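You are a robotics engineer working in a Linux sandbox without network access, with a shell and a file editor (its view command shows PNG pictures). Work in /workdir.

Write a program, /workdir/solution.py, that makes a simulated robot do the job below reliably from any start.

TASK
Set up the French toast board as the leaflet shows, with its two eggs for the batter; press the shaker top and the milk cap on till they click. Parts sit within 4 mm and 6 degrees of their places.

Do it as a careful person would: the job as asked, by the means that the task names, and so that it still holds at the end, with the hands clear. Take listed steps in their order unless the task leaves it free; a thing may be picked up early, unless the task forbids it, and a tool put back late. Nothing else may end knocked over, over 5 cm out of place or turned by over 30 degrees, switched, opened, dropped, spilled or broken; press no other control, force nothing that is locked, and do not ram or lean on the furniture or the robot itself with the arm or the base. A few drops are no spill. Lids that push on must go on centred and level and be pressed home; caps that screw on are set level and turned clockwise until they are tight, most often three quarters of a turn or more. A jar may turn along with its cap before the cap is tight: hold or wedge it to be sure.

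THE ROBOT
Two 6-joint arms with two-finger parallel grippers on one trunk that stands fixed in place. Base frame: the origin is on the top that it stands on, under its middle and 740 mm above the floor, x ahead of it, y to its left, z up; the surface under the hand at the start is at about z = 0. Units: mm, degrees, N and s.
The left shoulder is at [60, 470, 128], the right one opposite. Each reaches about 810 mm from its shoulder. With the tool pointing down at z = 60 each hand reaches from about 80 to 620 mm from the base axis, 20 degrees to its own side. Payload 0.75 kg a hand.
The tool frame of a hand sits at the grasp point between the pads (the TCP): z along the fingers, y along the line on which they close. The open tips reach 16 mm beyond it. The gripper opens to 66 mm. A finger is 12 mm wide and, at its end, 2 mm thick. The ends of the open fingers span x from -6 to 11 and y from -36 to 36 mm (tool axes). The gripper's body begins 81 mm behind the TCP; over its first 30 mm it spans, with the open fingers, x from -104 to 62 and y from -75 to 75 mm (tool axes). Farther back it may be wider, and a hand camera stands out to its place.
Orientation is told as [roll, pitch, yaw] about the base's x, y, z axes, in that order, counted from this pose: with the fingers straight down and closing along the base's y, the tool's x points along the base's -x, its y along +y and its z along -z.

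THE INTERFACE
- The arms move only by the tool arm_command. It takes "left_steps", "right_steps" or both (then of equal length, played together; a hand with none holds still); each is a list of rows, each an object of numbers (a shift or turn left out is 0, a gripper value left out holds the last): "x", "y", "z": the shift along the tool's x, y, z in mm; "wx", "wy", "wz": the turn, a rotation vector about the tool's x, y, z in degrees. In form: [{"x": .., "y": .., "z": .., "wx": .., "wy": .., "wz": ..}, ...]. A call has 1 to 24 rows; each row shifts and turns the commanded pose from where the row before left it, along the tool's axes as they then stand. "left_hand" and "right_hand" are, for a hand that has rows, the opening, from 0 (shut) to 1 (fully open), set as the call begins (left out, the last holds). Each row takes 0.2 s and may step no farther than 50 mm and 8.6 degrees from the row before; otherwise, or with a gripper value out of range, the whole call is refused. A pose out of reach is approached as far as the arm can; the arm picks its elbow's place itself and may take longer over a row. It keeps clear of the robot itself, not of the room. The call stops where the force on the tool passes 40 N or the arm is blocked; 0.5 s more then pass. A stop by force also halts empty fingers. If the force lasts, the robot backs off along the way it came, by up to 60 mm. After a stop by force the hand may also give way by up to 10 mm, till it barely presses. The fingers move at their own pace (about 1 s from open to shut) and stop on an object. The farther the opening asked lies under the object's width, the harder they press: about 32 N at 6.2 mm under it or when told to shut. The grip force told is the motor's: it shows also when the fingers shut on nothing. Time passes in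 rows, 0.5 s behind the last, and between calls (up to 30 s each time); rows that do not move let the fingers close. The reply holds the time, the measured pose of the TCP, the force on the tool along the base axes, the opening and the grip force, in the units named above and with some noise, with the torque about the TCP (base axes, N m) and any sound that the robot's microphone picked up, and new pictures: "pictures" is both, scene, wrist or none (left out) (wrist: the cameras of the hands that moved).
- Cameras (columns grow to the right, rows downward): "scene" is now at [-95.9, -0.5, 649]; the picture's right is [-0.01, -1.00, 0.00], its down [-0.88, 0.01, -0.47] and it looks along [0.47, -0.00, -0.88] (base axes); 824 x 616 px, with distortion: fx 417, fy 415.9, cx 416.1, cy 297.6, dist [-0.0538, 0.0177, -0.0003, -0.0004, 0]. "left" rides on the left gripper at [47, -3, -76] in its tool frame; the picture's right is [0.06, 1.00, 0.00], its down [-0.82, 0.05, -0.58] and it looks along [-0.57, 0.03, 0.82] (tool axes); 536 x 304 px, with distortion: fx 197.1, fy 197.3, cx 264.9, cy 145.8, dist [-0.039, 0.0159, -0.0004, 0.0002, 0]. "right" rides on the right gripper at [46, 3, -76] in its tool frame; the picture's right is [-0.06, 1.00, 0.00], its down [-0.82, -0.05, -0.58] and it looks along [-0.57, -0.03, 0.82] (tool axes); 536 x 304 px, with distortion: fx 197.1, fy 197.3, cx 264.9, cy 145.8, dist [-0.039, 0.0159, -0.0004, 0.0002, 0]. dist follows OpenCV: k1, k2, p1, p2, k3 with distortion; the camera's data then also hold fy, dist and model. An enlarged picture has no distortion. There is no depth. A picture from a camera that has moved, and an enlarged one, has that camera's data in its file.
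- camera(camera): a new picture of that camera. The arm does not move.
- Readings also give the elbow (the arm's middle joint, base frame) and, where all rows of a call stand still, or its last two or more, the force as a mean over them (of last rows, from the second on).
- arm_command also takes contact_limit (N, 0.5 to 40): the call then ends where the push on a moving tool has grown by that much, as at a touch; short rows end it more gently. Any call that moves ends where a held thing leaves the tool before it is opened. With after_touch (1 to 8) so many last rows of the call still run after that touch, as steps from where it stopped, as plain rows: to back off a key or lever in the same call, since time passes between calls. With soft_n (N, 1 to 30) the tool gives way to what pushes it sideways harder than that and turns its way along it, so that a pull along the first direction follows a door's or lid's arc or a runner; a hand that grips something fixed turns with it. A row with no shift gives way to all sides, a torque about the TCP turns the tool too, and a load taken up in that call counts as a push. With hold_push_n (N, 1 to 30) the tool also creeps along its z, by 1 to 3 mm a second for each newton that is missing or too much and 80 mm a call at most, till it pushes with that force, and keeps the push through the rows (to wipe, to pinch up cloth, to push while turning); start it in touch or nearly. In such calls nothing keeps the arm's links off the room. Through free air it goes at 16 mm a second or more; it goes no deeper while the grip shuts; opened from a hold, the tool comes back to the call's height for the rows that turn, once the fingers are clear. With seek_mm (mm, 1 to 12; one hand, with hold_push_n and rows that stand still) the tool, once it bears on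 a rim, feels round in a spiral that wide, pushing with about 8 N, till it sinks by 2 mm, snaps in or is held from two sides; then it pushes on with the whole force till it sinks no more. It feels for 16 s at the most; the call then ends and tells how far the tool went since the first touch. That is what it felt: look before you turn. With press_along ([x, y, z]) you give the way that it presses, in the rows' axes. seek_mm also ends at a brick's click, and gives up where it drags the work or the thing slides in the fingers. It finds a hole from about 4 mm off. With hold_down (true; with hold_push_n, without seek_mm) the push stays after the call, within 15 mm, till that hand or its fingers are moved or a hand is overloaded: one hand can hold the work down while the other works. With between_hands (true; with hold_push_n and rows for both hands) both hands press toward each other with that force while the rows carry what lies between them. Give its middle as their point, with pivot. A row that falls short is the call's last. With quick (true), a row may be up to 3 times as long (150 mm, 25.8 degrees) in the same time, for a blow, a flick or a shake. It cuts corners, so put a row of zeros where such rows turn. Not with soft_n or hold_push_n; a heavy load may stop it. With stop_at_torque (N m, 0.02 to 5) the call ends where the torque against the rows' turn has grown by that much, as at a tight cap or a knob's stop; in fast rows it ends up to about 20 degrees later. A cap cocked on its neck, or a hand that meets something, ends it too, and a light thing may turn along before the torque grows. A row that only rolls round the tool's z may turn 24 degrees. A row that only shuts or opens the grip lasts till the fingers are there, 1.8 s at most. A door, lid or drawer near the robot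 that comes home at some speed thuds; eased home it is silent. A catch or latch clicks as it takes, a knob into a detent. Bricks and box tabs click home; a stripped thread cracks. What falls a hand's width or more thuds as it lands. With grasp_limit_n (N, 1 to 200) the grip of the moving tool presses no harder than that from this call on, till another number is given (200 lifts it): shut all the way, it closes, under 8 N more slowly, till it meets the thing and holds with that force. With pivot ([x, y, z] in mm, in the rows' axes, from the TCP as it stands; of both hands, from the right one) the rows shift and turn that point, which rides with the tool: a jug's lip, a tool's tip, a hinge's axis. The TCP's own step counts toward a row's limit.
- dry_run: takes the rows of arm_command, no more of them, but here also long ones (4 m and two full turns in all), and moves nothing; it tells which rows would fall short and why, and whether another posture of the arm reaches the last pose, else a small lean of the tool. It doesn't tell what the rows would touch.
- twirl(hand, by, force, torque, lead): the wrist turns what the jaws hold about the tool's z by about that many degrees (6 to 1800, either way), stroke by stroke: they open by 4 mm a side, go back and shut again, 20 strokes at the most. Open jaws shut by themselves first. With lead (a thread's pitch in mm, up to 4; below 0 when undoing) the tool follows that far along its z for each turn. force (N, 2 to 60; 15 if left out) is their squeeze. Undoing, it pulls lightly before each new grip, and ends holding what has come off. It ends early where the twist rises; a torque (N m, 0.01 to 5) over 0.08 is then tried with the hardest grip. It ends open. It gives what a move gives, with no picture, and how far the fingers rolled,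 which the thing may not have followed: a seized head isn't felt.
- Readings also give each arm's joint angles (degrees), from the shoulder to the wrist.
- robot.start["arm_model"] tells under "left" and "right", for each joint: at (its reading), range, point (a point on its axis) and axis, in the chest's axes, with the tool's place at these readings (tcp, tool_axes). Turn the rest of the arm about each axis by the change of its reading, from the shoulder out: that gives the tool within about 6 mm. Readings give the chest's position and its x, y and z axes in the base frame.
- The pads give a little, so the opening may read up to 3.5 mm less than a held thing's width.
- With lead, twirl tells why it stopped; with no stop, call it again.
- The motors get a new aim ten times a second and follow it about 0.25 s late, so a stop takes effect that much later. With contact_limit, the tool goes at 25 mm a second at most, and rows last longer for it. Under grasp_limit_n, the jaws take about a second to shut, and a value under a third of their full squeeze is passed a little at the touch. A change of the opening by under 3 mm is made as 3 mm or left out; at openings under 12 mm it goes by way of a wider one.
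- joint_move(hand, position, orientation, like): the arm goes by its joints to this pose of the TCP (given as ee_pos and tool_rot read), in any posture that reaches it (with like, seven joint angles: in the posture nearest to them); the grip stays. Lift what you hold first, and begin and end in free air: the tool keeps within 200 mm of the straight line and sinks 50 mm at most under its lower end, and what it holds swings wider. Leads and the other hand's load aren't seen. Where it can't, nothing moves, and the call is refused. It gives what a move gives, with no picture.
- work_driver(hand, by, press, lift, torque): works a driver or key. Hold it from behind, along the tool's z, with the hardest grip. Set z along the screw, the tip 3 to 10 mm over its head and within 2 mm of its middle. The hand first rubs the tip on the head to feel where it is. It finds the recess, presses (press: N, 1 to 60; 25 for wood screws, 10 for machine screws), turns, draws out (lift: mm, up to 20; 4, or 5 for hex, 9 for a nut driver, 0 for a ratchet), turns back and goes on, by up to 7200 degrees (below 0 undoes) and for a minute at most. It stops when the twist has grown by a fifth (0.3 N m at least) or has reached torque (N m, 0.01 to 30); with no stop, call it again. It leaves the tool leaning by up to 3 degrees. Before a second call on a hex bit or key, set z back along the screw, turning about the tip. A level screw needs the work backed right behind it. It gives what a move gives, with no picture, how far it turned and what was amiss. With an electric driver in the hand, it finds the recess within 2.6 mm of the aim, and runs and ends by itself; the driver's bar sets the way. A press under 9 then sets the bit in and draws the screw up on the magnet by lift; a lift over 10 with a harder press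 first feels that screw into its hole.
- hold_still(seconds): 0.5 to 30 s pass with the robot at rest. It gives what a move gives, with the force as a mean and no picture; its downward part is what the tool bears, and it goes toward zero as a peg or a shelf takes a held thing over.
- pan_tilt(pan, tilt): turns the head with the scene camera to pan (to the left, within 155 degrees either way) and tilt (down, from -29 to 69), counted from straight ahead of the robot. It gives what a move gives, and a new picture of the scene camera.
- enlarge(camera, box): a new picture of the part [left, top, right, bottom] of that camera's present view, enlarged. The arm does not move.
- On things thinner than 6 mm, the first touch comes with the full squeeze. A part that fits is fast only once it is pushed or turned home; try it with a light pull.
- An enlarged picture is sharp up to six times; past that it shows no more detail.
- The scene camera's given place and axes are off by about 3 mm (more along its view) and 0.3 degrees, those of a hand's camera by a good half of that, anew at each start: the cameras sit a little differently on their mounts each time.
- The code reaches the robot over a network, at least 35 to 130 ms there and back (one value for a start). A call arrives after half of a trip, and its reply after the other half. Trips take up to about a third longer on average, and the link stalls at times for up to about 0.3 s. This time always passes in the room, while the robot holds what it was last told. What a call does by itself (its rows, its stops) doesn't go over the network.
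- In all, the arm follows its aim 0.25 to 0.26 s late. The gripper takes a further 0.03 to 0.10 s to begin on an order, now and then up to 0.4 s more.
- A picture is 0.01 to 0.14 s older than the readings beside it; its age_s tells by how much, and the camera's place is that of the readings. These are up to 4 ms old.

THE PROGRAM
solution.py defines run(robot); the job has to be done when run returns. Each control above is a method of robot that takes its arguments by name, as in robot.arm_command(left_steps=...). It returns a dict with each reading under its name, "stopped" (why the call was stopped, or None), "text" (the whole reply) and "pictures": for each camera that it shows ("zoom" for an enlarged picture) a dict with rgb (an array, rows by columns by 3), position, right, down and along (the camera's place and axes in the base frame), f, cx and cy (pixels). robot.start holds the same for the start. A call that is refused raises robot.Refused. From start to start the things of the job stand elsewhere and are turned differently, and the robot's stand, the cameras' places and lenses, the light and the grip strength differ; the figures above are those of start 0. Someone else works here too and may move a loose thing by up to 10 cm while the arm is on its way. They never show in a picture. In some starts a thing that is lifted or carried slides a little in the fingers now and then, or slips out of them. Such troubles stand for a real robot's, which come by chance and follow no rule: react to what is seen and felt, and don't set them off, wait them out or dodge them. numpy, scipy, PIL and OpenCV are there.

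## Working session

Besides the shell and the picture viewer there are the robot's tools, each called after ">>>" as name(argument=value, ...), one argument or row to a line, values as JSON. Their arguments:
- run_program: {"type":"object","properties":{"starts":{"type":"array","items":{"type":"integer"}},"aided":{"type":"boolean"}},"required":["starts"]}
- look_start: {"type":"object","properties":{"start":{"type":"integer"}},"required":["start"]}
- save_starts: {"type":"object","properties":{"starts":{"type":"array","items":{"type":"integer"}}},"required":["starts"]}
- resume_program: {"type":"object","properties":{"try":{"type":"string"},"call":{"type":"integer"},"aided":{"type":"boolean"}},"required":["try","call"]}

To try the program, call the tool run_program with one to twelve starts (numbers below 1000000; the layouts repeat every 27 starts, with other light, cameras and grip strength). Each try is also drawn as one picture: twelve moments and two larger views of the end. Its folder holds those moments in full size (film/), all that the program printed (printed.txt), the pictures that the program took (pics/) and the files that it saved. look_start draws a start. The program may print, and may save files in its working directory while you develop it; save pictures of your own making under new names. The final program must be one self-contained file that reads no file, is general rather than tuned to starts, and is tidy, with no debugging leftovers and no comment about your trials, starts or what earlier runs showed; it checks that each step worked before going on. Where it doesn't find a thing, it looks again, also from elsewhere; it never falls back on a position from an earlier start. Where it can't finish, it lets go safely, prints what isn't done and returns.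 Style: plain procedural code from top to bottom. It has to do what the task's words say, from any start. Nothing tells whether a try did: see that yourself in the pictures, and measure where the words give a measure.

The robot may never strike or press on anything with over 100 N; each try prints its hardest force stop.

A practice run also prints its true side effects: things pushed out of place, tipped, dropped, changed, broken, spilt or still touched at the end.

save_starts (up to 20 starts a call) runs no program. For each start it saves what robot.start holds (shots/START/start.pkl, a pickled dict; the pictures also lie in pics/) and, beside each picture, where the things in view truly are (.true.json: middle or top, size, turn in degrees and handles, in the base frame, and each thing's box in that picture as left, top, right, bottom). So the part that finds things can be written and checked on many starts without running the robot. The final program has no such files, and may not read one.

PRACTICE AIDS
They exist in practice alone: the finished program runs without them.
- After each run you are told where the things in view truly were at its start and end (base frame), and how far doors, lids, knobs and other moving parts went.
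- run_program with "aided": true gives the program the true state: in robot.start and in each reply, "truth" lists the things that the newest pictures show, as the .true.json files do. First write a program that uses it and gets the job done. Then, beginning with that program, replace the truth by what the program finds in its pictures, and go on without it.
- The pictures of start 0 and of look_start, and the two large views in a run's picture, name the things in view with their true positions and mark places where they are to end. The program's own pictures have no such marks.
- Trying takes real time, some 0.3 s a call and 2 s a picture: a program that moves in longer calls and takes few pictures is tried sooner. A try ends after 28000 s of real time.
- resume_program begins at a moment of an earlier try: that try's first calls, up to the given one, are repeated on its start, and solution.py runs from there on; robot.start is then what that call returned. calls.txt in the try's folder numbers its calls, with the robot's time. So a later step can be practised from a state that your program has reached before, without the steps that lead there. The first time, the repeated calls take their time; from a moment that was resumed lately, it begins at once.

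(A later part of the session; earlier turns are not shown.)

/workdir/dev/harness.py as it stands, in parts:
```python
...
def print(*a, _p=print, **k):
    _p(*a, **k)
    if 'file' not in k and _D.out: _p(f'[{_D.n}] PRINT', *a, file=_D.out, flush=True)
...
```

>>> run_program(
  starts=[239,240,241,242,243,244,245,246,247,248,249,250],
)

```text
start 239: the program ran to its end; ended at 783 s after 667 calls; force stops 0; side effects: none; picture: runs/040_start239/film.png
truly, at the start (base frame, mm): station board middle [354.0, -8.0, 36.0], turned -85.0 degrees; dipping tub middle [459.0, 348.0, 42.0], turned -101.0 degrees; dipping tub middle [471.0, -372.0, 42.0], turned -94.0 degrees; white egg middle [357.0, 415.0, 32.0], turned -101.0 degrees; white egg middle [339.0, 326.0, 32.0], turned -101.0 degrees; small milk bottle middle [358.0, -295.0, 59.0], turned -94.0 degrees; square cinnamon shaker middle [353.0, -369.0, 44.0], turned -94.0 degrees; vanilla bottle middle [348.0, -437.0, 49.0], turned -94.0 degrees; beating fork middle [271.0, 386.0, 18.0], turned 169.0 degrees; milk bottle cap middle [113.0, -291.0, 6.0], turned 130.0 degrees; shaker top middle [289.0, -379.0, 12.0], turned 68.0 degrees; french toast board leaflet middle [630.0, -10.0, 133.0], turned -90.0 degrees; milk and spice tray middle [383.0, -366.0, 6.0], turned -94.0 degrees; egg tray middle [373.0, 366.0, 8.0], turned -101.0 degrees
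truly, at the end (base frame, mm): station board middle [354.0, -8.0, 36.0], turned -85.0 degrees; dipping tub middle [391.0, 91.0, 54.0], turned -85.0 degrees; dipping tub middle [408.0, -98.0, 54.0], turned -84.0 degrees; white egg middle [278.0, 85.0, 44.0], turned -144.0 degrees; white egg middle [273.0, 151.0, 44.0], turned -126.0 degrees; small milk bottle middle [285.0, 8.0, 71.0], turned -88.0 degrees; square cinnamon shaker middle [291.0, -67.0, 56.0], turned -85.0 degrees; vanilla bottle middle [297.0, -131.0, 61.0], turned -86.0 degrees; beating fork middle [301.0, -184.0, 118.0], turned -85.0 degrees; milk bottle cap middle [285.0, 8.0, 123.0], turned 58.0 degrees; shaker top middle [291.0, -67.0, 91.0], turned 138.0 degrees; milk and spice tray middle [383.0, -366.0, 6.0], turned -94.0 degrees; egg tray middle [373.0, 366.0, 8.0], turned -101.0 degrees
The board is set up.

start 240: the program ran to its end; ended at 720 s after 626 calls; force stops 0; side effects: none; picture: runs/040_start240/film.png
truly, at the start (base frame, mm): station board middle [331.0, 45.0, 36.0], turned -94.0 degrees; dipping tub middle [473.0, 397.0, 42.0], turned -93.0 degrees; dipping tub middle [529.0, -309.0, 42.0], turned -87.0 degrees; white egg middle [362.0, 447.0, 32.0], turned -93.0 degrees; white egg middle [358.0, 357.0, 32.0], turned -93.0 degrees; small milk bottle middle [407.0, -248.0, 59.0], turned -87.0 degrees; square cinnamon shaker middle [412.0, -322.0, 44.0], turned -87.0 degrees; vanilla bottle middle [416.0, -390.0, 49.0], turned -87.0 degrees; beating fork middle [281.0, 406.0, 18.0], turned 177.0 degrees; milk bottle cap middle [195.0, -247.0, 6.0], turned 151.0 degrees; shaker top middle [150.0, -326.0, 8.0], turned -142.0 degrees; milk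 and spice tray middle [441.0, -314.0, 6.0], turned -87.0 degrees; french toast board leaflet middle [630.0, 40.0, 133.0], turned -90.0 degrees; egg tray middle [385.0, 401.0, 8.0], turned -93.0 degrees
truly, at the end (base frame, mm): station board middle [331.0, 45.0, 36.0], turned -94.0 degrees; dipping tub middle [383.0, 137.0, 54.0], turned -94.0 degrees; dipping tub middle [370.0, -52.0, 54.0], turned -93.0 degrees; white egg middle [271.0, 150.0, 44.0], turned -143.0 degrees; white egg middle [276.0, 214.0, 44.0], turned -128.0 degrees; small milk bottle middle [265.0, 72.0, 71.0], turned -95.0 degrees; square cinnamon shaker middle [260.0, -5.0, 56.0], turned -4.0 degrees; vanilla bottle middle [255.0, -68.0, 61.0], turned -94.0 degrees; beating fork middle [252.0, -122.0, 118.0], turned -94.0 degrees; milk bottle cap middle [265.0, 72.0, 123.0], turned 117.0 degrees; shaker top middle [260.0, -5.0, 91.0], turned -161.0 degrees; egg tray middle [385.0, 401.0, 8.0], turned -93.0 degrees; milk and spice tray middle [441.0, -314.0, 6.0], turned -87.0 degrees
The board is set up.

start 241: the program ran to its end; ended at 748 s after 671 calls; force stops 0; side effects: none; picture: runs/040_start241/film.png
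truly, at the start (base frame, mm): station board middle [298.0, 35.0, 36.0], turned 172.0 degrees; dipping tub middle [472.0, 404.0, 42.0], turned -90.0 degrees; dipping tub middle [507.0, -352.0, 42.0], turned -104.0 degrees; white egg middle [359.0, 449.0, 32.0], turned -90.0 degrees; white egg middle [359.0, 359.0, 32.0], turned -90.0 degrees; small milk bottle middle [408.0, -257.0, 59.0], turned -104.0 degrees; square cinnamon shaker middle [391.0, -329.0, 44.0], turned -104.0 degrees; vanilla bottle middle [374.0, -395.0, 49.0], turned -104.0 degrees; beating fork middle [280.0, 403.0, 18.0], turned -180.0 degrees; milk bottle cap middle [121.0, -180.0, 6.0], turned -119.0 degrees; shaker top middle [194.0, -343.0, 8.0], turned 57.0 degrees; milk and spice tray middle [421.0, -331.0, 6.0], turned -104.0 degrees; french toast board leaflet middle [630.0, 40.0, 133.0], turned -90.0 degrees; egg tray middle [384.0, 404.0, 8.0], turned -90.0 degrees
truly, at the end (base frame, mm): station board middle [298.0, 35.0, 36.0], turned 172.0 degrees; dipping tub middle [198.0, 3.0, 54.0], turned 172.0 degrees; dipping tub middle [386.0, -21.0, 54.0], turned -7.0 degrees; white egg middle [470.0, 82.0, 44.0], turned -112.0 degrees; white egg middle [407.0, 89.0, 44.0], turned -113.0 degrees; small milk bottle middle [329.0, 99.0, 71.0], turned -7.0 degrees; square cinnamon shaker middle [253.0, 109.0, 56.0], turned -8.0 degrees; vanilla bottle middle [190.0, 118.0, 61.0], turned -8.0 degrees; beating fork middle [136.0, 125.0, 118.0], turned -5.0 degrees; milk bottle cap middle [329.0, 99.0, 123.0], turned -96.0 degrees; shaker top middle [253.0, 109.0, 91.0], turned -175.0 degrees; yellow napkin middle [136.0, 799.0, 24.0], its own corners [[103.0, 829.0, 1.0], [124.0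, 681.0, 5.0], [165.0, 825.0, 59.0], [144.0, 923.0, -11.0]], 22% lying open; egg tray middle [384.0, 404.0, 8.0], turned -90.0 degrees; milk and spice tray middle [421.0, -331.0, 6.0], turned -104.0 degrees
Setback: the tub is not where it was
The board is set up.

start 242: the program ran to its end; ended at 764 s after 660 calls; force stops 0; side effects: none; picture: runs/040_start242/film.png
truly, at the start (base frame, mm): station board middle [317.0, 47.0, 36.0], turned -91.0 degrees; dipping tub middle [448.0, 415.0, 42.0], turned -91.0 degrees; dipping tub middle [471.0, -337.0, 42.0], turned -95.0 degrees; white egg middle [336.0, 462.0, 32.0], turned -91.0 degrees; white egg middle [335.0, 372.0, 32.0], turned -91.0 degrees; small milk bottle middle [359.0, -260.0, 59.0], turned -95.0 degrees; square cinnamon shaker middle [353.0, -333.0, 44.0], turned -95.0 degrees; vanilla bottle middle [347.0, -401.0, 49.0], turned -95.0 degrees; beating fork middle [256.0, 418.0, 18.0], turned 179.0 degrees; milk bottle cap middle [176.0, -294.0, 6.0], turned 21.0 degrees; shaker top middle [283.0, -264.0, 12.0], turned -28.0 degrees; milk and spice tray middle [383.0, -330.0, 6.0], turned -95.0 degrees; french toast board leaflet middle [629.0, 19.0, 133.0], turned -93.0 degrees; egg tray middle [360.0, 416.0, 8.0], turned -91.0 degrees
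truly, at the end (base frame, mm): station board middle [317.0, 47.0, 36.0], turned -91.0 degrees; dipping tub middle [365.0, 141.0, 54.0], turned -91.0 degrees; dipping tub middle [360.0, -49.0, 54.0], turned -92.0 degrees; white egg middle [252.0, 147.0, 44.0], turned -152.0 degrees; white egg middle [253.0, 213.0, 44.0], turned -121.0 degrees; small milk bottle middle [249.0, 70.0, 71.0], turned -92.0 degrees; square cinnamon shaker middle [247.0, -5.0, 56.0], turned -91.0 degrees; vanilla bottle middle [246.0, -69.0, 61.0], turned -91.0 degrees; beating fork middle [244.0, -125.0, 118.0], turned -91.0 degrees; milk bottle cap middle [249.0, 70.0, 123.0], turned 110.0 degrees; shaker top middle [247.0, -5.0, 91.0], turned -31.0 degrees; egg tray middle [360.0, 416.0, 8.0], turned -91.0 degrees; yellow napkin middle [136.0, 799.0, 24.0], its own corners [[103.0, 829.0, 1.0], [124.0, 681.0, 5.0], [165.0, 825.0, 59.0], [144.0, 923.0, -11.0]], 22% lying open; milk and spice tray middle [384.0, -330.0, 6.0], turned -95.0 degrees
The board is set up.

start 243: the program ran to its end; ended at 897 s after 764 calls; force stops 0; side effects: none; picture: runs/040_start243/film.png
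truly, at the start (base frame, mm): station board middle [298.0, 48.0, 36.0], turned -172.0 degrees; dipping tub middle [453.0, 385.0, 42.0], turned -74.0 degrees; dipping tub middle [478.0, -365.0, 42.0], turned -84.0 degrees; white egg middle [332.0, 398.0, 32.0], turned -74.0 degrees; white egg middle [357.0, 312.0, 32.0], turned -74.0 degrees; small milk bottle middle [353.0, -310.0, 59.0], turned -84.0 degrees; square cinnamon shaker middle [361.0, -383.0, 44.0], turned -84.0 degrees; vanilla bottle middle [368.0, -451.0, 49.0], turned -84.0 degrees; beating fork middle [268.0, 334.0, 18.0], turned -164.0 degrees; milk bottle cap middle [284.0, -321.0, 10.0], turned 138.0 degrees; shaker top middle [108.0, -337.0, 8.0], turned -129.0 degrees; milk and spice tray middle [390.0, -374.0, 6.0], turned -84.0 degrees; egg tray middle [369.0, 362.0, 8.0], turned -74.0 degrees; french toast board leaflet middle [630.0, -10.0, 133.0], turned -90.0 degrees
truly, at the end (base frame, mm): station board middle [298.0, 48.0, 36.0], turned -172.0 degrees; dipping tub middle [399.0, 17.0, 54.0], turned -172.0 degrees; dipping tub middle [210.0, -10.0, 54.0], turned 10.0 degrees; white egg middle [451.0, 140.0, 44.0], turned -81.0 degrees; white egg middle [386.0, 130.0, 44.0], turned -95.0 degrees; small milk bottle middle [309.0, 120.0, 71.0], turned 8.0 degrees; square cinnamon shaker middle [235.0, 108.0, 56.0], turned 9.0 degrees; vanilla bottle middle [172.0, 98.0, 61.0], turned 8.0 degrees; beating fork middle [118.0, 93.0, 118.0], turned 8.0 degrees; milk bottle cap middle [309.0, 120.0, 123.0], turned -125.0 degrees; shaker top middle [235.0, 108.0, 91.0], turned 15.0 degrees; yellow napkin middle [136.0, 749.0, 24.0], its own corners [[103.0, 779.0, 1.0], [124.0, 631.0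, 5.0], [165.0, 775.0, 59.0], [144.0, 873.0, -11.0]], 22% lying open; milk and spice tray middle [390.0, -374.0, 6.0], turned -84.0 degrees; egg tray middle [369.0, 362.0, 8.0], turned -74.0 degrees
The board is set up.

start 244: the program ran to its end; ended at 764 s after 682 calls; force stops 0; side effects: none; picture: runs/040_start244/film.png
truly, at the start (base frame, mm): station board middle [372.0, -11.0, 36.0], turned -97.0 degrees; dipping tub middle [466.0, 367.0, 42.0], turned -79.0 degrees; dipping tub middle [453.0, -345.0, 42.0], turned -90.0 degrees; white egg middle [347.0, 390.0, 32.0], turned -79.0 degrees; white egg middle [364.0, 302.0, 32.0], turned -79.0 degrees; small milk bottle middle [335.0, -277.0, 59.0], turned -90.0 degrees; square cinnamon shaker middle [335.0, -351.0, 44.0], turned -90.0 degrees; vanilla bottle middle [335.0, -419.0, 49.0], turned -90.0 degrees; beating fork middle [278.0, 331.0, 18.0], turned -169.0 degrees; milk bottle cap middle [270.0, -403.0, 10.0], turned -21.0 degrees; shaker top middle [114.0, -316.0, 8.0], turned 41.0 degrees; milk and spice tray middle [365.0, -345.0, 6.0], turned -90.0 degrees; french toast board leaflet middle [630.0, -10.0, 133.0], turned -90.0 degrees; egg tray middle [380.0, 351.0, 8.0], turned -79.0 degrees
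truly, at the end (base frame, mm): station board middle [372.0, -11.0, 36.0], turned -97.0 degrees; dipping tub middle [429.0, 77.0, 54.0], turned -97.0 degrees; dipping tub middle [405.0, -110.0, 54.0], turned -97.0 degrees; white egg middle [318.0, 97.0, 44.0], turned -116.0 degrees; white egg middle [326.0, 161.0, 44.0], turned -101.0 degrees; small milk bottle middle [307.0, 20.0, 71.0], turned -98.0 degrees; square cinnamon shaker middle [299.0, -55.0, 56.0], turned -97.0 degrees; vanilla bottle middle [290.0, -120.0, 61.0], turned -97.0 degrees; beating fork middle [285.0, -173.0, 118.0], turned -97.0 degrees; milk bottle cap middle [307.0, 20.0, 123.0], turned -2.0 degrees; shaker top middle [299.0, -55.0, 91.0], turned -24.0 degrees; yellow napkin middle [136.0, 749.0, 24.0], its own corners [[103.0, 779.0, 1.0], [124.0, 631.0, 5.0], [165.0, 775.0, 59.0], [144.0, 873.0, -11.0]], 22% lying open; milk and spice tray middle [365.0, -345.0, 6.0], turned -90.0 degrees; egg tray middle [380.0, 351.0, 8.0], turned -79.0 degrees
Setback: the tub is not where it was
The board is set up.

start 245: the program ran to its end; ended at 849 s after 720 calls; force stops 0; side effects: none; picture: runs/040_start245/film.png
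truly, at the start (base frame, mm): station board middle [273.0, -65.0, 36.0], turned 172.0 degrees; dipping tub middle [457.0, 303.0, 42.0], turned -92.0 degrees; dipping tub middle [460.0, -440.0, 42.0], turned -95.0 degrees; white egg middle [346.0, 353.0, 32.0], turned -92.0 degrees; white egg middle [342.0, 263.0, 32.0], turned -92.0 degrees; small milk bottle middle [348.0, -363.0, 59.0], turned -95.0 degrees; square cinnamon shaker middle [342.0, -436.0, 44.0], turned -95.0 degrees; vanilla bottle middle [337.0, -504.0, 49.0], turned -95.0 degrees; beating fork middle [265.0, 311.0, 18.0], turned 178.0 degrees; milk bottle cap middle [116.0, -321.0, 6.0], turned 61.0 degrees; shaker top middle [280.0, -440.0, 12.0], turned 73.0 degrees; milk and spice tray middle [373.0, -433.0, 6.0], turned -95.0 degrees; french toast board leaflet middle [631.0, -81.0, 133.0], turned -88.0 degrees; egg tray middle [369.0, 307.0, 8.0], turned -92.0 degrees
truly, at the end (base frame, mm): station board middle [273.0, -65.0, 36.0], turned 172.0 degrees; dipping tub middle [173.0, -98.0, 54.0], turned 174.0 degrees; dipping tub middle [362.0, -122.0, 54.0], turned -7.0 degrees; white egg middle [446.0, -20.0, 44.0], turned -69.0 degrees; white egg middle [381.0, -9.0, 44.0], turned -128.0 degrees; small milk bottle middle [303.0, 0.0, 71.0], turned -5.0 degrees; square cinnamon shaker middle [229.0, 10.0, 56.0], turned -7.0 degrees; vanilla bottle middle [164.0, 19.0, 61.0], turned 49.0 degrees; beating fork middle [111.0, 26.0, 118.0], turned -8.0 degrees; milk bottle cap middle [303.0, 0.0, 123.0], turned -20.0 degrees; shaker top middle [229.0, 10.0, 91.0], turned 154.0 degrees; yellow napkin middle [136.0, 699.0, 24.0], its own corners [[103.0, 729.0, 1.0], [124.0, 581.0,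 5.0], [165.0, 725.0, 59.0], [144.0, 823.0, -11.0]], 22% lying open; milk and spice tray middle [373.0, -433.0, 6.0], turned -95.0 degrees; egg tray middle [369.0, 307.0, 8.0], turned -92.0 degrees
The board is set up.

start 246: the program ran to its end; ended at 822 s after 760 calls; force stops 0; side effects: none; picture: runs/040_start246/film.png
truly, at the start (base frame, mm): station board middle [321.0, -10.0, 36.0], turned -91.0 degrees; dipping tub middle [474.0, 370.0, 42.0], turned -90.0 degrees; dipping tub middle [515.0, -424.0, 42.0], turned -111.0 degrees; white egg middle [361.0, 415.0, 32.0], turned -90.0 degrees; white egg middle [361.0, 325.0, 32.0], turned -90.0 degrees; small milk bottle middle [429.0, -319.0, 59.0], turned -111.0 degrees; square cinnamon shaker middle [403.0, -388.0, 44.0], turned -111.0 degrees; vanilla bottle middle [379.0, -452.0, 49.0], turned -111.0 degrees; beating fork middle [282.0, 370.0, 18.0], turned 180.0 degrees; milk bottle cap middle [173.0, -302.0, 6.0], turned 72.0 degrees; shaker top middle [90.0, -289.0, 8.0], turned 42.0 degrees; french toast board leaflet middle [630.0, 5.0, 133.0], turned -92.0 degrees; egg tray middle [386.0, 370.0, 8.0], turned -90.0 degrees; milk and spice tray middle [433.0, -393.0, 6.0], turned -111.0 degrees
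truly, at the end (base frame, mm): station board middle [321.0, -10.0, 36.0], turned -91.0 degrees; dipping tub middle [369.0, 83.0, 54.0], turned -93.0 degrees; dipping tub middle [365.0, -106.0, 54.0], turned -91.0 degrees; white egg middle [255.0, 93.0, 44.0], turned -137.0 degrees; white egg middle [257.0, 155.0, 44.0], turned -121.0 degrees; small milk bottle middle [254.0, 13.0, 71.0], turned -92.0 degrees; square cinnamon shaker middle [252.0, -62.0, 56.0], turned -91.0 degrees; vanilla bottle middle [251.0, -127.0, 61.0], turned -91.0 degrees; beating fork middle [249.0, -182.0, 118.0], turned -91.0 degrees; milk bottle cap middle [254.0, 13.0, 123.0], turned 115.0 degrees; shaker top middle [252.0, -62.0, 91.0], turned 24.0 degrees; yellow napkin middle [136.0, 749.0, 24.0], its own corners [[103.0, 779.0, 1.0], [124.0, 631.0, 5.0], [165.0, 775.0, 59.0], [144.0, 873.0, -11.0]], 22% lying open; milk and spice tray middle [433.0, -393.0, 6.0], turned -111.0 degrees; egg tray middle [386.0, 370.0, 8.0], turned -90.0 degrees
Setback: the top is not where it was
The board is set up.

start 247: the program ran to its end; ended at 773 s after 687 calls; force stops 0; side effects: none; picture: runs/040_start247/film.png
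truly, at the start (base frame, mm): station board middle [292.0, 91.0, 36.0], turned -9.0 degrees; dipping tub middle [455.0, 440.0, 42.0], turned -98.0 degrees; dipping tub middle [503.0, -273.0, 42.0], turned -96.0 degrees; white egg middle [350.0, 500.0, 32.0], turned -98.0 degrees; white egg middle [337.0, 411.0, 32.0], turned -98.0 degrees; small milk bottle middle [393.0, -194.0, 59.0], turned -96.0 degrees; square cinnamon shaker middle [385.0, -267.0, 44.0], turned -96.0 degrees; vanilla bottle middle [378.0, -335.0, 49.0], turned -96.0 degrees; beating fork middle [265.0, 467.0, 18.0], turned 172.0 degrees; milk bottle cap middle [142.0, -165.0, 6.0], turned -35.0 degrees; shaker top middle [113.0, -253.0, 8.0], turned -142.0 degrees; milk and spice tray middle [416.0, -264.0, 6.0], turned -96.0 degrees; egg tray middle [368.0, 452.0, 8.0], turned -98.0 degrees; french toast board leaflet middle [630.0, 90.0, 133.0], turned -90.0 degrees
truly, at the end (base frame, mm): station board middle [292.0, 91.0, 36.0], turned -9.0 degrees; dipping tub middle [206.0, 149.0, 54.0], turned 173.0 degrees; dipping tub middle [393.0, 121.0, 54.0], turned -9.0 degrees; white egg middle [119.0, 48.0, 44.0], turned 163.0 degrees; white egg middle [183.0, 39.0, 44.0], turned -167.0 degrees; small milk bottle middle [261.0, 26.0, 71.0], turned -9.0 degrees; square cinnamon shaker middle [336.0, 17.0, 56.0], turned -99.0 degrees; vanilla bottle middle [400.0, 7.0, 61.0], turned -10.0 degrees; beating fork middle [451.0, -3.0, 118.0], turned 172.0 degrees; milk bottle cap middle [261.0, 26.0, 123.0], turned -59.0 degrees; shaker top middle [336.0, 17.0, 91.0], turned -106.0 degrees; egg tray middle [368.0, 452.0, 8.0], turned -98.0 degrees; milk and spice tray middle [416.0, -264.0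, 6.0], turned -96.0 degrees
The board is set up.

start 248: the program ran to its end; ended at 785 s after 667 calls; force stops 0; side effects: none; picture: runs/040_start248/film.png
truly, at the start (base frame, mm): station board middle [270.0, 11.0, 36.0], turned 178.0 degrees; dipping tub middle [463.0, 347.0, 42.0], turned -106.0 degrees; dipping tub middle [490.0, -382.0, 42.0], turned -92.0 degrees; white egg middle [367.0, 421.0, 32.0], turned -106.0 degrees; white egg middle [342.0, 335.0, 32.0], turned -106.0 degrees; small milk bottle middle [375.0, -310.0, 59.0], turned -92.0 degrees; square cinnamon shaker middle [372.0, -384.0, 44.0], turned -92.0 degrees; vanilla bottle middle [369.0, -451.0, 49.0], turned -92.0 degrees; beating fork middle [279.0, 400.0, 18.0], turned 164.0 degrees; milk bottle cap middle [171.0, -360.0, 6.0], turned -26.0 degrees; shaker top middle [73.0, -334.0, 8.0], turned -40.0 degrees; milk and spice tray middle [402.0, -379.0, 6.0], turned -92.0 degrees; french toast board leaflet middle [631.0, -16.0, 133.0], turned -91.0 degrees; egg tray middle [378.0, 371.0, 8.0], turned -106.0 degrees
truly, at the end (base frame, mm): station board middle [270.0, 11.0, 36.0], turned 178.0 degrees; dipping tub middle [173.0, -30.0, 54.0], turned 178.0 degrees; dipping tub middle [364.0, -37.0, 54.0], turned -1.0 degrees; white egg middle [437.0, 73.0, 44.0], turned -138.0 degrees; white egg middle [372.0, 75.0, 44.0], turned -138.0 degrees; small milk bottle middle [295.0, 78.0, 71.0], turned -2.0 degrees; square cinnamon shaker middle [219.0, 81.0, 56.0], turned -2.0 degrees; vanilla bottle middle [155.0, 83.0, 61.0], turned -2.0 degrees; beating fork middle [101.0, 86.0, 118.0], turned -2.0 degrees; milk bottle cap middle [295.0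, 78.0, 123.0], turned 108.0 degrees; shaker top middle [219.0, 81.0, 91.0], turned 78.0 degrees; yellow napkin middle [136.0, 749.0, 24.0], its own corners [[103.0, 779.0, 1.0], [124.0, 631.0, 5.0], [165.0, 775.0, 59.0], [144.0, 873.0, -11.0]], 22% lying open; milk and spice tray middle [402.0, -379.0, 6.0], turned -92.0 degrees; egg tray middle [378.0, 371.0, 8.0], turned -106.0 degrees
The board is set up.

start 249: the program ran to its end; ended at 838 s after 699 calls; force stops 0; side effects: none; picture: runs/040_start249/film.png
truly, at the start (base frame, mm): station board middle [330.0, 51.0, 36.0], turned -89.0 degrees; dipping tub middle [443.0, 397.0, 42.0], turned -99.0 degrees; dipping tub middle [476.0, -327.0, 42.0], turned -85.0 degrees; white egg middle [338.0, 459.0, 32.0], turned -99.0 degrees; white egg middle [324.0, 370.0, 32.0], turned -99.0 degrees; small milk bottle middle [353.0, -270.0, 59.0], turned -85.0 degrees; square cinnamon shaker middle [359.0, -344.0, 44.0], turned -85.0 degrees; vanilla bottle middle [366.0, -412.0, 49.0], turned -85.0 degrees; beating fork middle [253.0, 426.0, 18.0], turned 171.0 degrees; milk bottle cap middle [85.0, -249.0, 6.0], turned 171.0 degrees; shaker top middle [163.0, -247.0, 8.0], turned -28.0 degrees; milk and spice tray middle [389.0, -335.0, 6.0], turned -85.0 degrees; egg tray middle [356.0, 410.0, 8.0], turned -99.0 degrees; french toast board leaflet middle [631.0, 35.0, 133.0], turned -91.0 degrees
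truly, at the end (base frame, mm): station board middle [330.0, 51.0, 36.0], turned -89.0 degrees; dipping tub middle [374.0, 147.0, 54.0], turned -88.0 degrees; dipping tub middle [378.0, -43.0, 54.0], turned -89.0 degrees; white egg middle [261.0, 149.0, 44.0], turned -156.0 degrees; white egg middle [260.0, 214.0, 44.0], turned -127.0 degrees; small milk bottle middle [262.0, 71.0, 71.0], turned -90.0 degrees; square cinnamon shaker middle [264.0, -4.0, 56.0], turned 1.0 degrees; vanilla bottle middle [265.0, -68.0, 61.0], turned -89.0 degrees; beating fork middle [265.0, -122.0, 118.0], turned -90.0 degrees; milk bottle cap middle [262.0, 71.0, 123.0], turned 83.0 degrees; shaker top middle [264.0, -4.0, 91.0], turned -41.0 degrees; egg tray middle [356.0, 410.0, 8.0], turned -99.0 degrees; yellow napkin middle [136.0, 799.0, 24.0], its own corners [[103.0, 829.0, 1.0], [124.0, 681.0, 5.0], [165.0, 825.0, 59.0], [144.0, 923.0, -11.0]], 22% lying open; milk and spice tray middle [389.0, -335.0, 6.0], turned -85.0 degrees
Setback: the right hand has lost its hold
The board is set up.

start 250: the program ran to its end; ended at 852 s after 720 calls; force stops 0; side effects: none; picture: runs/040_start250/film.png
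truly, at the start (base frame, mm): station board middle [282.0, 6.0, 36.0], turned -4.0 degrees; dipping tub middle [470.0, 355.0, 42.0], turned -87.0 degrees; dipping tub middle [460.0, -376.0, 42.0], turned -92.0 degrees; white egg middle [355.0, 394.0, 32.0], turned -87.0 degrees; white egg middle [360.0, 304.0, 32.0], turned -87.0 degrees; small milk bottle middle [344.0, -305.0, 59.0], turned -92.0 degrees; square cinnamon shaker middle [341.0, -378.0, 44.0], turned -92.0 degrees; vanilla bottle middle [340.0, -446.0, 49.0], turned -92.0 degrees; beating fork middle [279.0, 345.0, 18.0], turned -177.0 degrees; milk bottle cap middle [268.0, -345.0, 10.0], turned 164.0 degrees; shaker top middle [157.0, -293.0, 8.0], turned -158.0 degrees; milk and spice tray middle [372.0, -373.0, 6.0], turned -92.0 degrees; french toast board leaflet middle [628.0, -2.0, 133.0], turned -88.0 degrees; egg tray middle [383.0, 350.0, 8.0], turned -87.0 degrees
truly, at the end (base frame, mm): station board middle [282.0, 6.0, 36.0], turned -4.0 degrees; dipping tub middle [380.0, 45.0, 54.0], turned 176.0 degrees; dipping tub middle [189.0, 57.0, 54.0], turned -1.0 degrees; white egg middle [113.0, -51.0, 44.0], turned 180.0 degrees; white egg middle [177.0, -54.0, 44.0], turned -120.0 degrees; small milk bottle middle [256.0, -60.0, 71.0], turned -3.0 degrees; square cinnamon shaker middle [331.0, -65.0, 56.0], turned -94.0 degrees; vanilla bottle middle [395.0, -70.0, 61.0], turned -4.0 degrees; beating fork middle [449.0, -74.0, 118.0], turned 176.0 degrees; milk bottle cap middle [256.0, -60.0, 123.0], turned 175.0 degrees; shaker top middle [331.0, -65.0, 91.0], turned -146.0 degrees; yellow napkin middle [136.0, 749.0, 24.0], its own corners [[103.0, 779.0, 1.0], [124.0, 631.0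, 5.0], [165.0, 775.0, 59.0], [144.0, 873.0, -11.0]], 22% lying open; milk and spice tray middle [372.0, -373.0, 6.0], turned -92.0 degrees; egg tray middle [383.0, 350.0, 8.0], turned -87.0 degrees
The board is set up.
```

```bash
cd /workdir; cat > dev/ends.py <<'EOF'
"""Measures pasted end states: board x y yaw; tub; tub; egg; egg; milk; shaker; vanilla; fork; cap; top (x y z yaw each)."""
import numpy as np, sys
S=[('tub',[(-95,45),(95,45)],54,180),('tub',[(-95,45),(95,45)],54,180),('egg',[(-165,-68),(-100,-68)],44,0),('egg',[(-165,-68),(-100,-68)],44,0),
('milk',[(-22,-68)],71,180),('shaker',[(54,-68)],56,90),('vanilla',[(118,-68)],61,180),('fork',[(172.2,-68)],118,180),('cap',[(-22,-68)],123,0),('top',[(54,-68)],91,0)]
for line in open(sys.argv[1]):
    if not line.strip(): continue
    n,rest=line.split(':'); v=[list(map(float,p.split())) for p in rest.split(';')]
    b=v[0]; a=np.radians(b[2]); R=np.array([[np.cos(a),-np.sin(a)],[np.sin(a),np.cos(a)]])
    wp=wy=0; bad=[]
    for (k,ss,z,per),t in zip(S,v[1:]):
        p=(np.array(t[:2])-b[:2])@R
        e=min(np.linalg.norm([*(p-s),t[2]-z]) for s in ss); d=t[3]-b[2]; y=min(d%per,-d%per) if per else 0
        wp,wy=max(wp,e),max(wy,y)
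        if e>3 or y>4: bad.append(f'{k} {e:.1f}mm {y:.0f}deg')
    print(n,f'worst {wp:.1f} mm {wy:.0f} deg',bad)
EOF
cat > dev/e040.txt <<'EOF'
239: 354 -8 -85; 391 91 54 -85; 408 -98 54 -84; 278 85 44 0; 273 151 44 0; 285 8 71 -88; 291 -67 56 -85; 297 -131 61 -86; 301 -184 118 -85; 285 8 123 0; 291 -67 91 0
240: 331 45 -94; 383 137 54 -94; 370 -52 54 -93; 271 150 44 0; 276 214 44 0; 265 72 71 -95; 260 -5 56 -4; 255 -68 61 -94; 252 -122 118 -94; 265 72 123 0; 260 -5 91 0
241: 298 35 172; 198 3 54 172; 386 -21 54 -7; 470 82 44 0; 407 89 44 0; 329 99 71 -7; 253 109 56 -8; 190 118 61 -8; 136 125 118 -5; 329 99 123 0; 253 109 91 0
242: 317 47 -91; 365 141 54 -91; 360 -49 54 -92; 252 147 44 0; 253 213 44 0; 249 70 71 -92; 247 -5 56 -91; 246 -69 61 -91; 244 -125 118 -91; 249 70 123 0; 247 -5 91 0
243: 298 48 -172; 399 17 54 -172; 210 -10 54 10; 451 140 44 0; 386 130 44 0; 309 120 71 8; 235 108 56 9; 172 98 61 8; 118 93 118 8; 309 120 123 0; 235 108 91 0
244: 372 -11 -97; 429 77 54 -97; 405 -110 54 -97; 318 97 44 0; 326 161 44 0; 307 20 71 -98; 299 -55 56 -97; 290 -120 61 -97; 285 -173 118 -97; 307 20 123 0; 299 -55 91 0
245: 273 -65 172; 173 -98 54 174; 362 -122 54 -7; 446 -20 44 0; 381 -9 44 0; 303 0 71 -5; 229 10 56 -7; 164 19 61 49; 111 26 118 -8; 303 0 123 0; 229 10 91 0
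246: 321 -10 -91; 369 83 54 -93; 365 -106 54 -91; 255 93 44 0; 257 155 44 0; 254 13 71 -92; 252 -62 56 -91; 251 -127 61 -91; 249 -182 118 -91; 254 13 123 0; 252 -62 91 0
247: 292 91 -9; 206 149 54 173; 393 121 54 -9; 119 48 44 0; 183 39 44 0; 261 26 71 -9; 336 17 56 -99; 400 7 61 -10; 451 -3 118 172; 261 26 123 0; 336 17 91 0
248: 270 11 178; 173 -30 54 178; 364 -37 54 -1; 437 73 44 0; 372 75 44 0; 295 78 71 -2; 219 81 56 -2; 155 83 61 -2; 101 86 118 -2; 295 78 123 0; 219 81 91 0
249: 330 51 -89; 374 147 54 -88; 378 -43 54 -89; 261 149 44 0; 260 214 44 0; 262 71 71 -90; 264 -4 56 1; 265 -68 61 -89; 265 -122 118 -90; 262 71 123 0; 264 -4 91 0
250: 282 6 -4; 380 45 54 176; 189 57 54 -1; 113 -51 44 0; 177 -54 44 0; 256 -60 71 -3; 331 -65 56 -94; 395 -70 61 -4; 449 -74 118 176; 256 -60 123 0; 331 -65 91 0
EOF
python3 dev/ends.py dev/e040.txt; ls runs/040_start245 runs/040_start245/film
```

```text
239 worst 1.5 mm 3 deg []
240 worst 1.4 mm 1 deg []
241 worst 2.8 mm 3 deg []
242 worst 2.2 mm 1 deg []
243 worst 2.1 mm 2 deg []
244 worst 1.7 mm 1 deg []
245 worst 2.6 mm 57 deg ['vanilla 1.6mm 57deg']
246 worst 1.8 mm 2 deg []
247 worst 2.6 mm 2 deg []
248 worst 1.3 mm 1 deg []
249 worst 1.4 mm 1 deg []
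250 worst 1.5 mm 3 deg []
runs/040_start245:
calls.txt
film
film.png
pics
printed.txt
solution.py

runs/040_start245/film:
00_0s.png
01_49s.png
02_80s.png
03_115s.png
04_163s.png
05_203s.png
06_284s.png
07_353s.png
08_483s.png
09_662s.png
10_735s.png
11_849s.png
```

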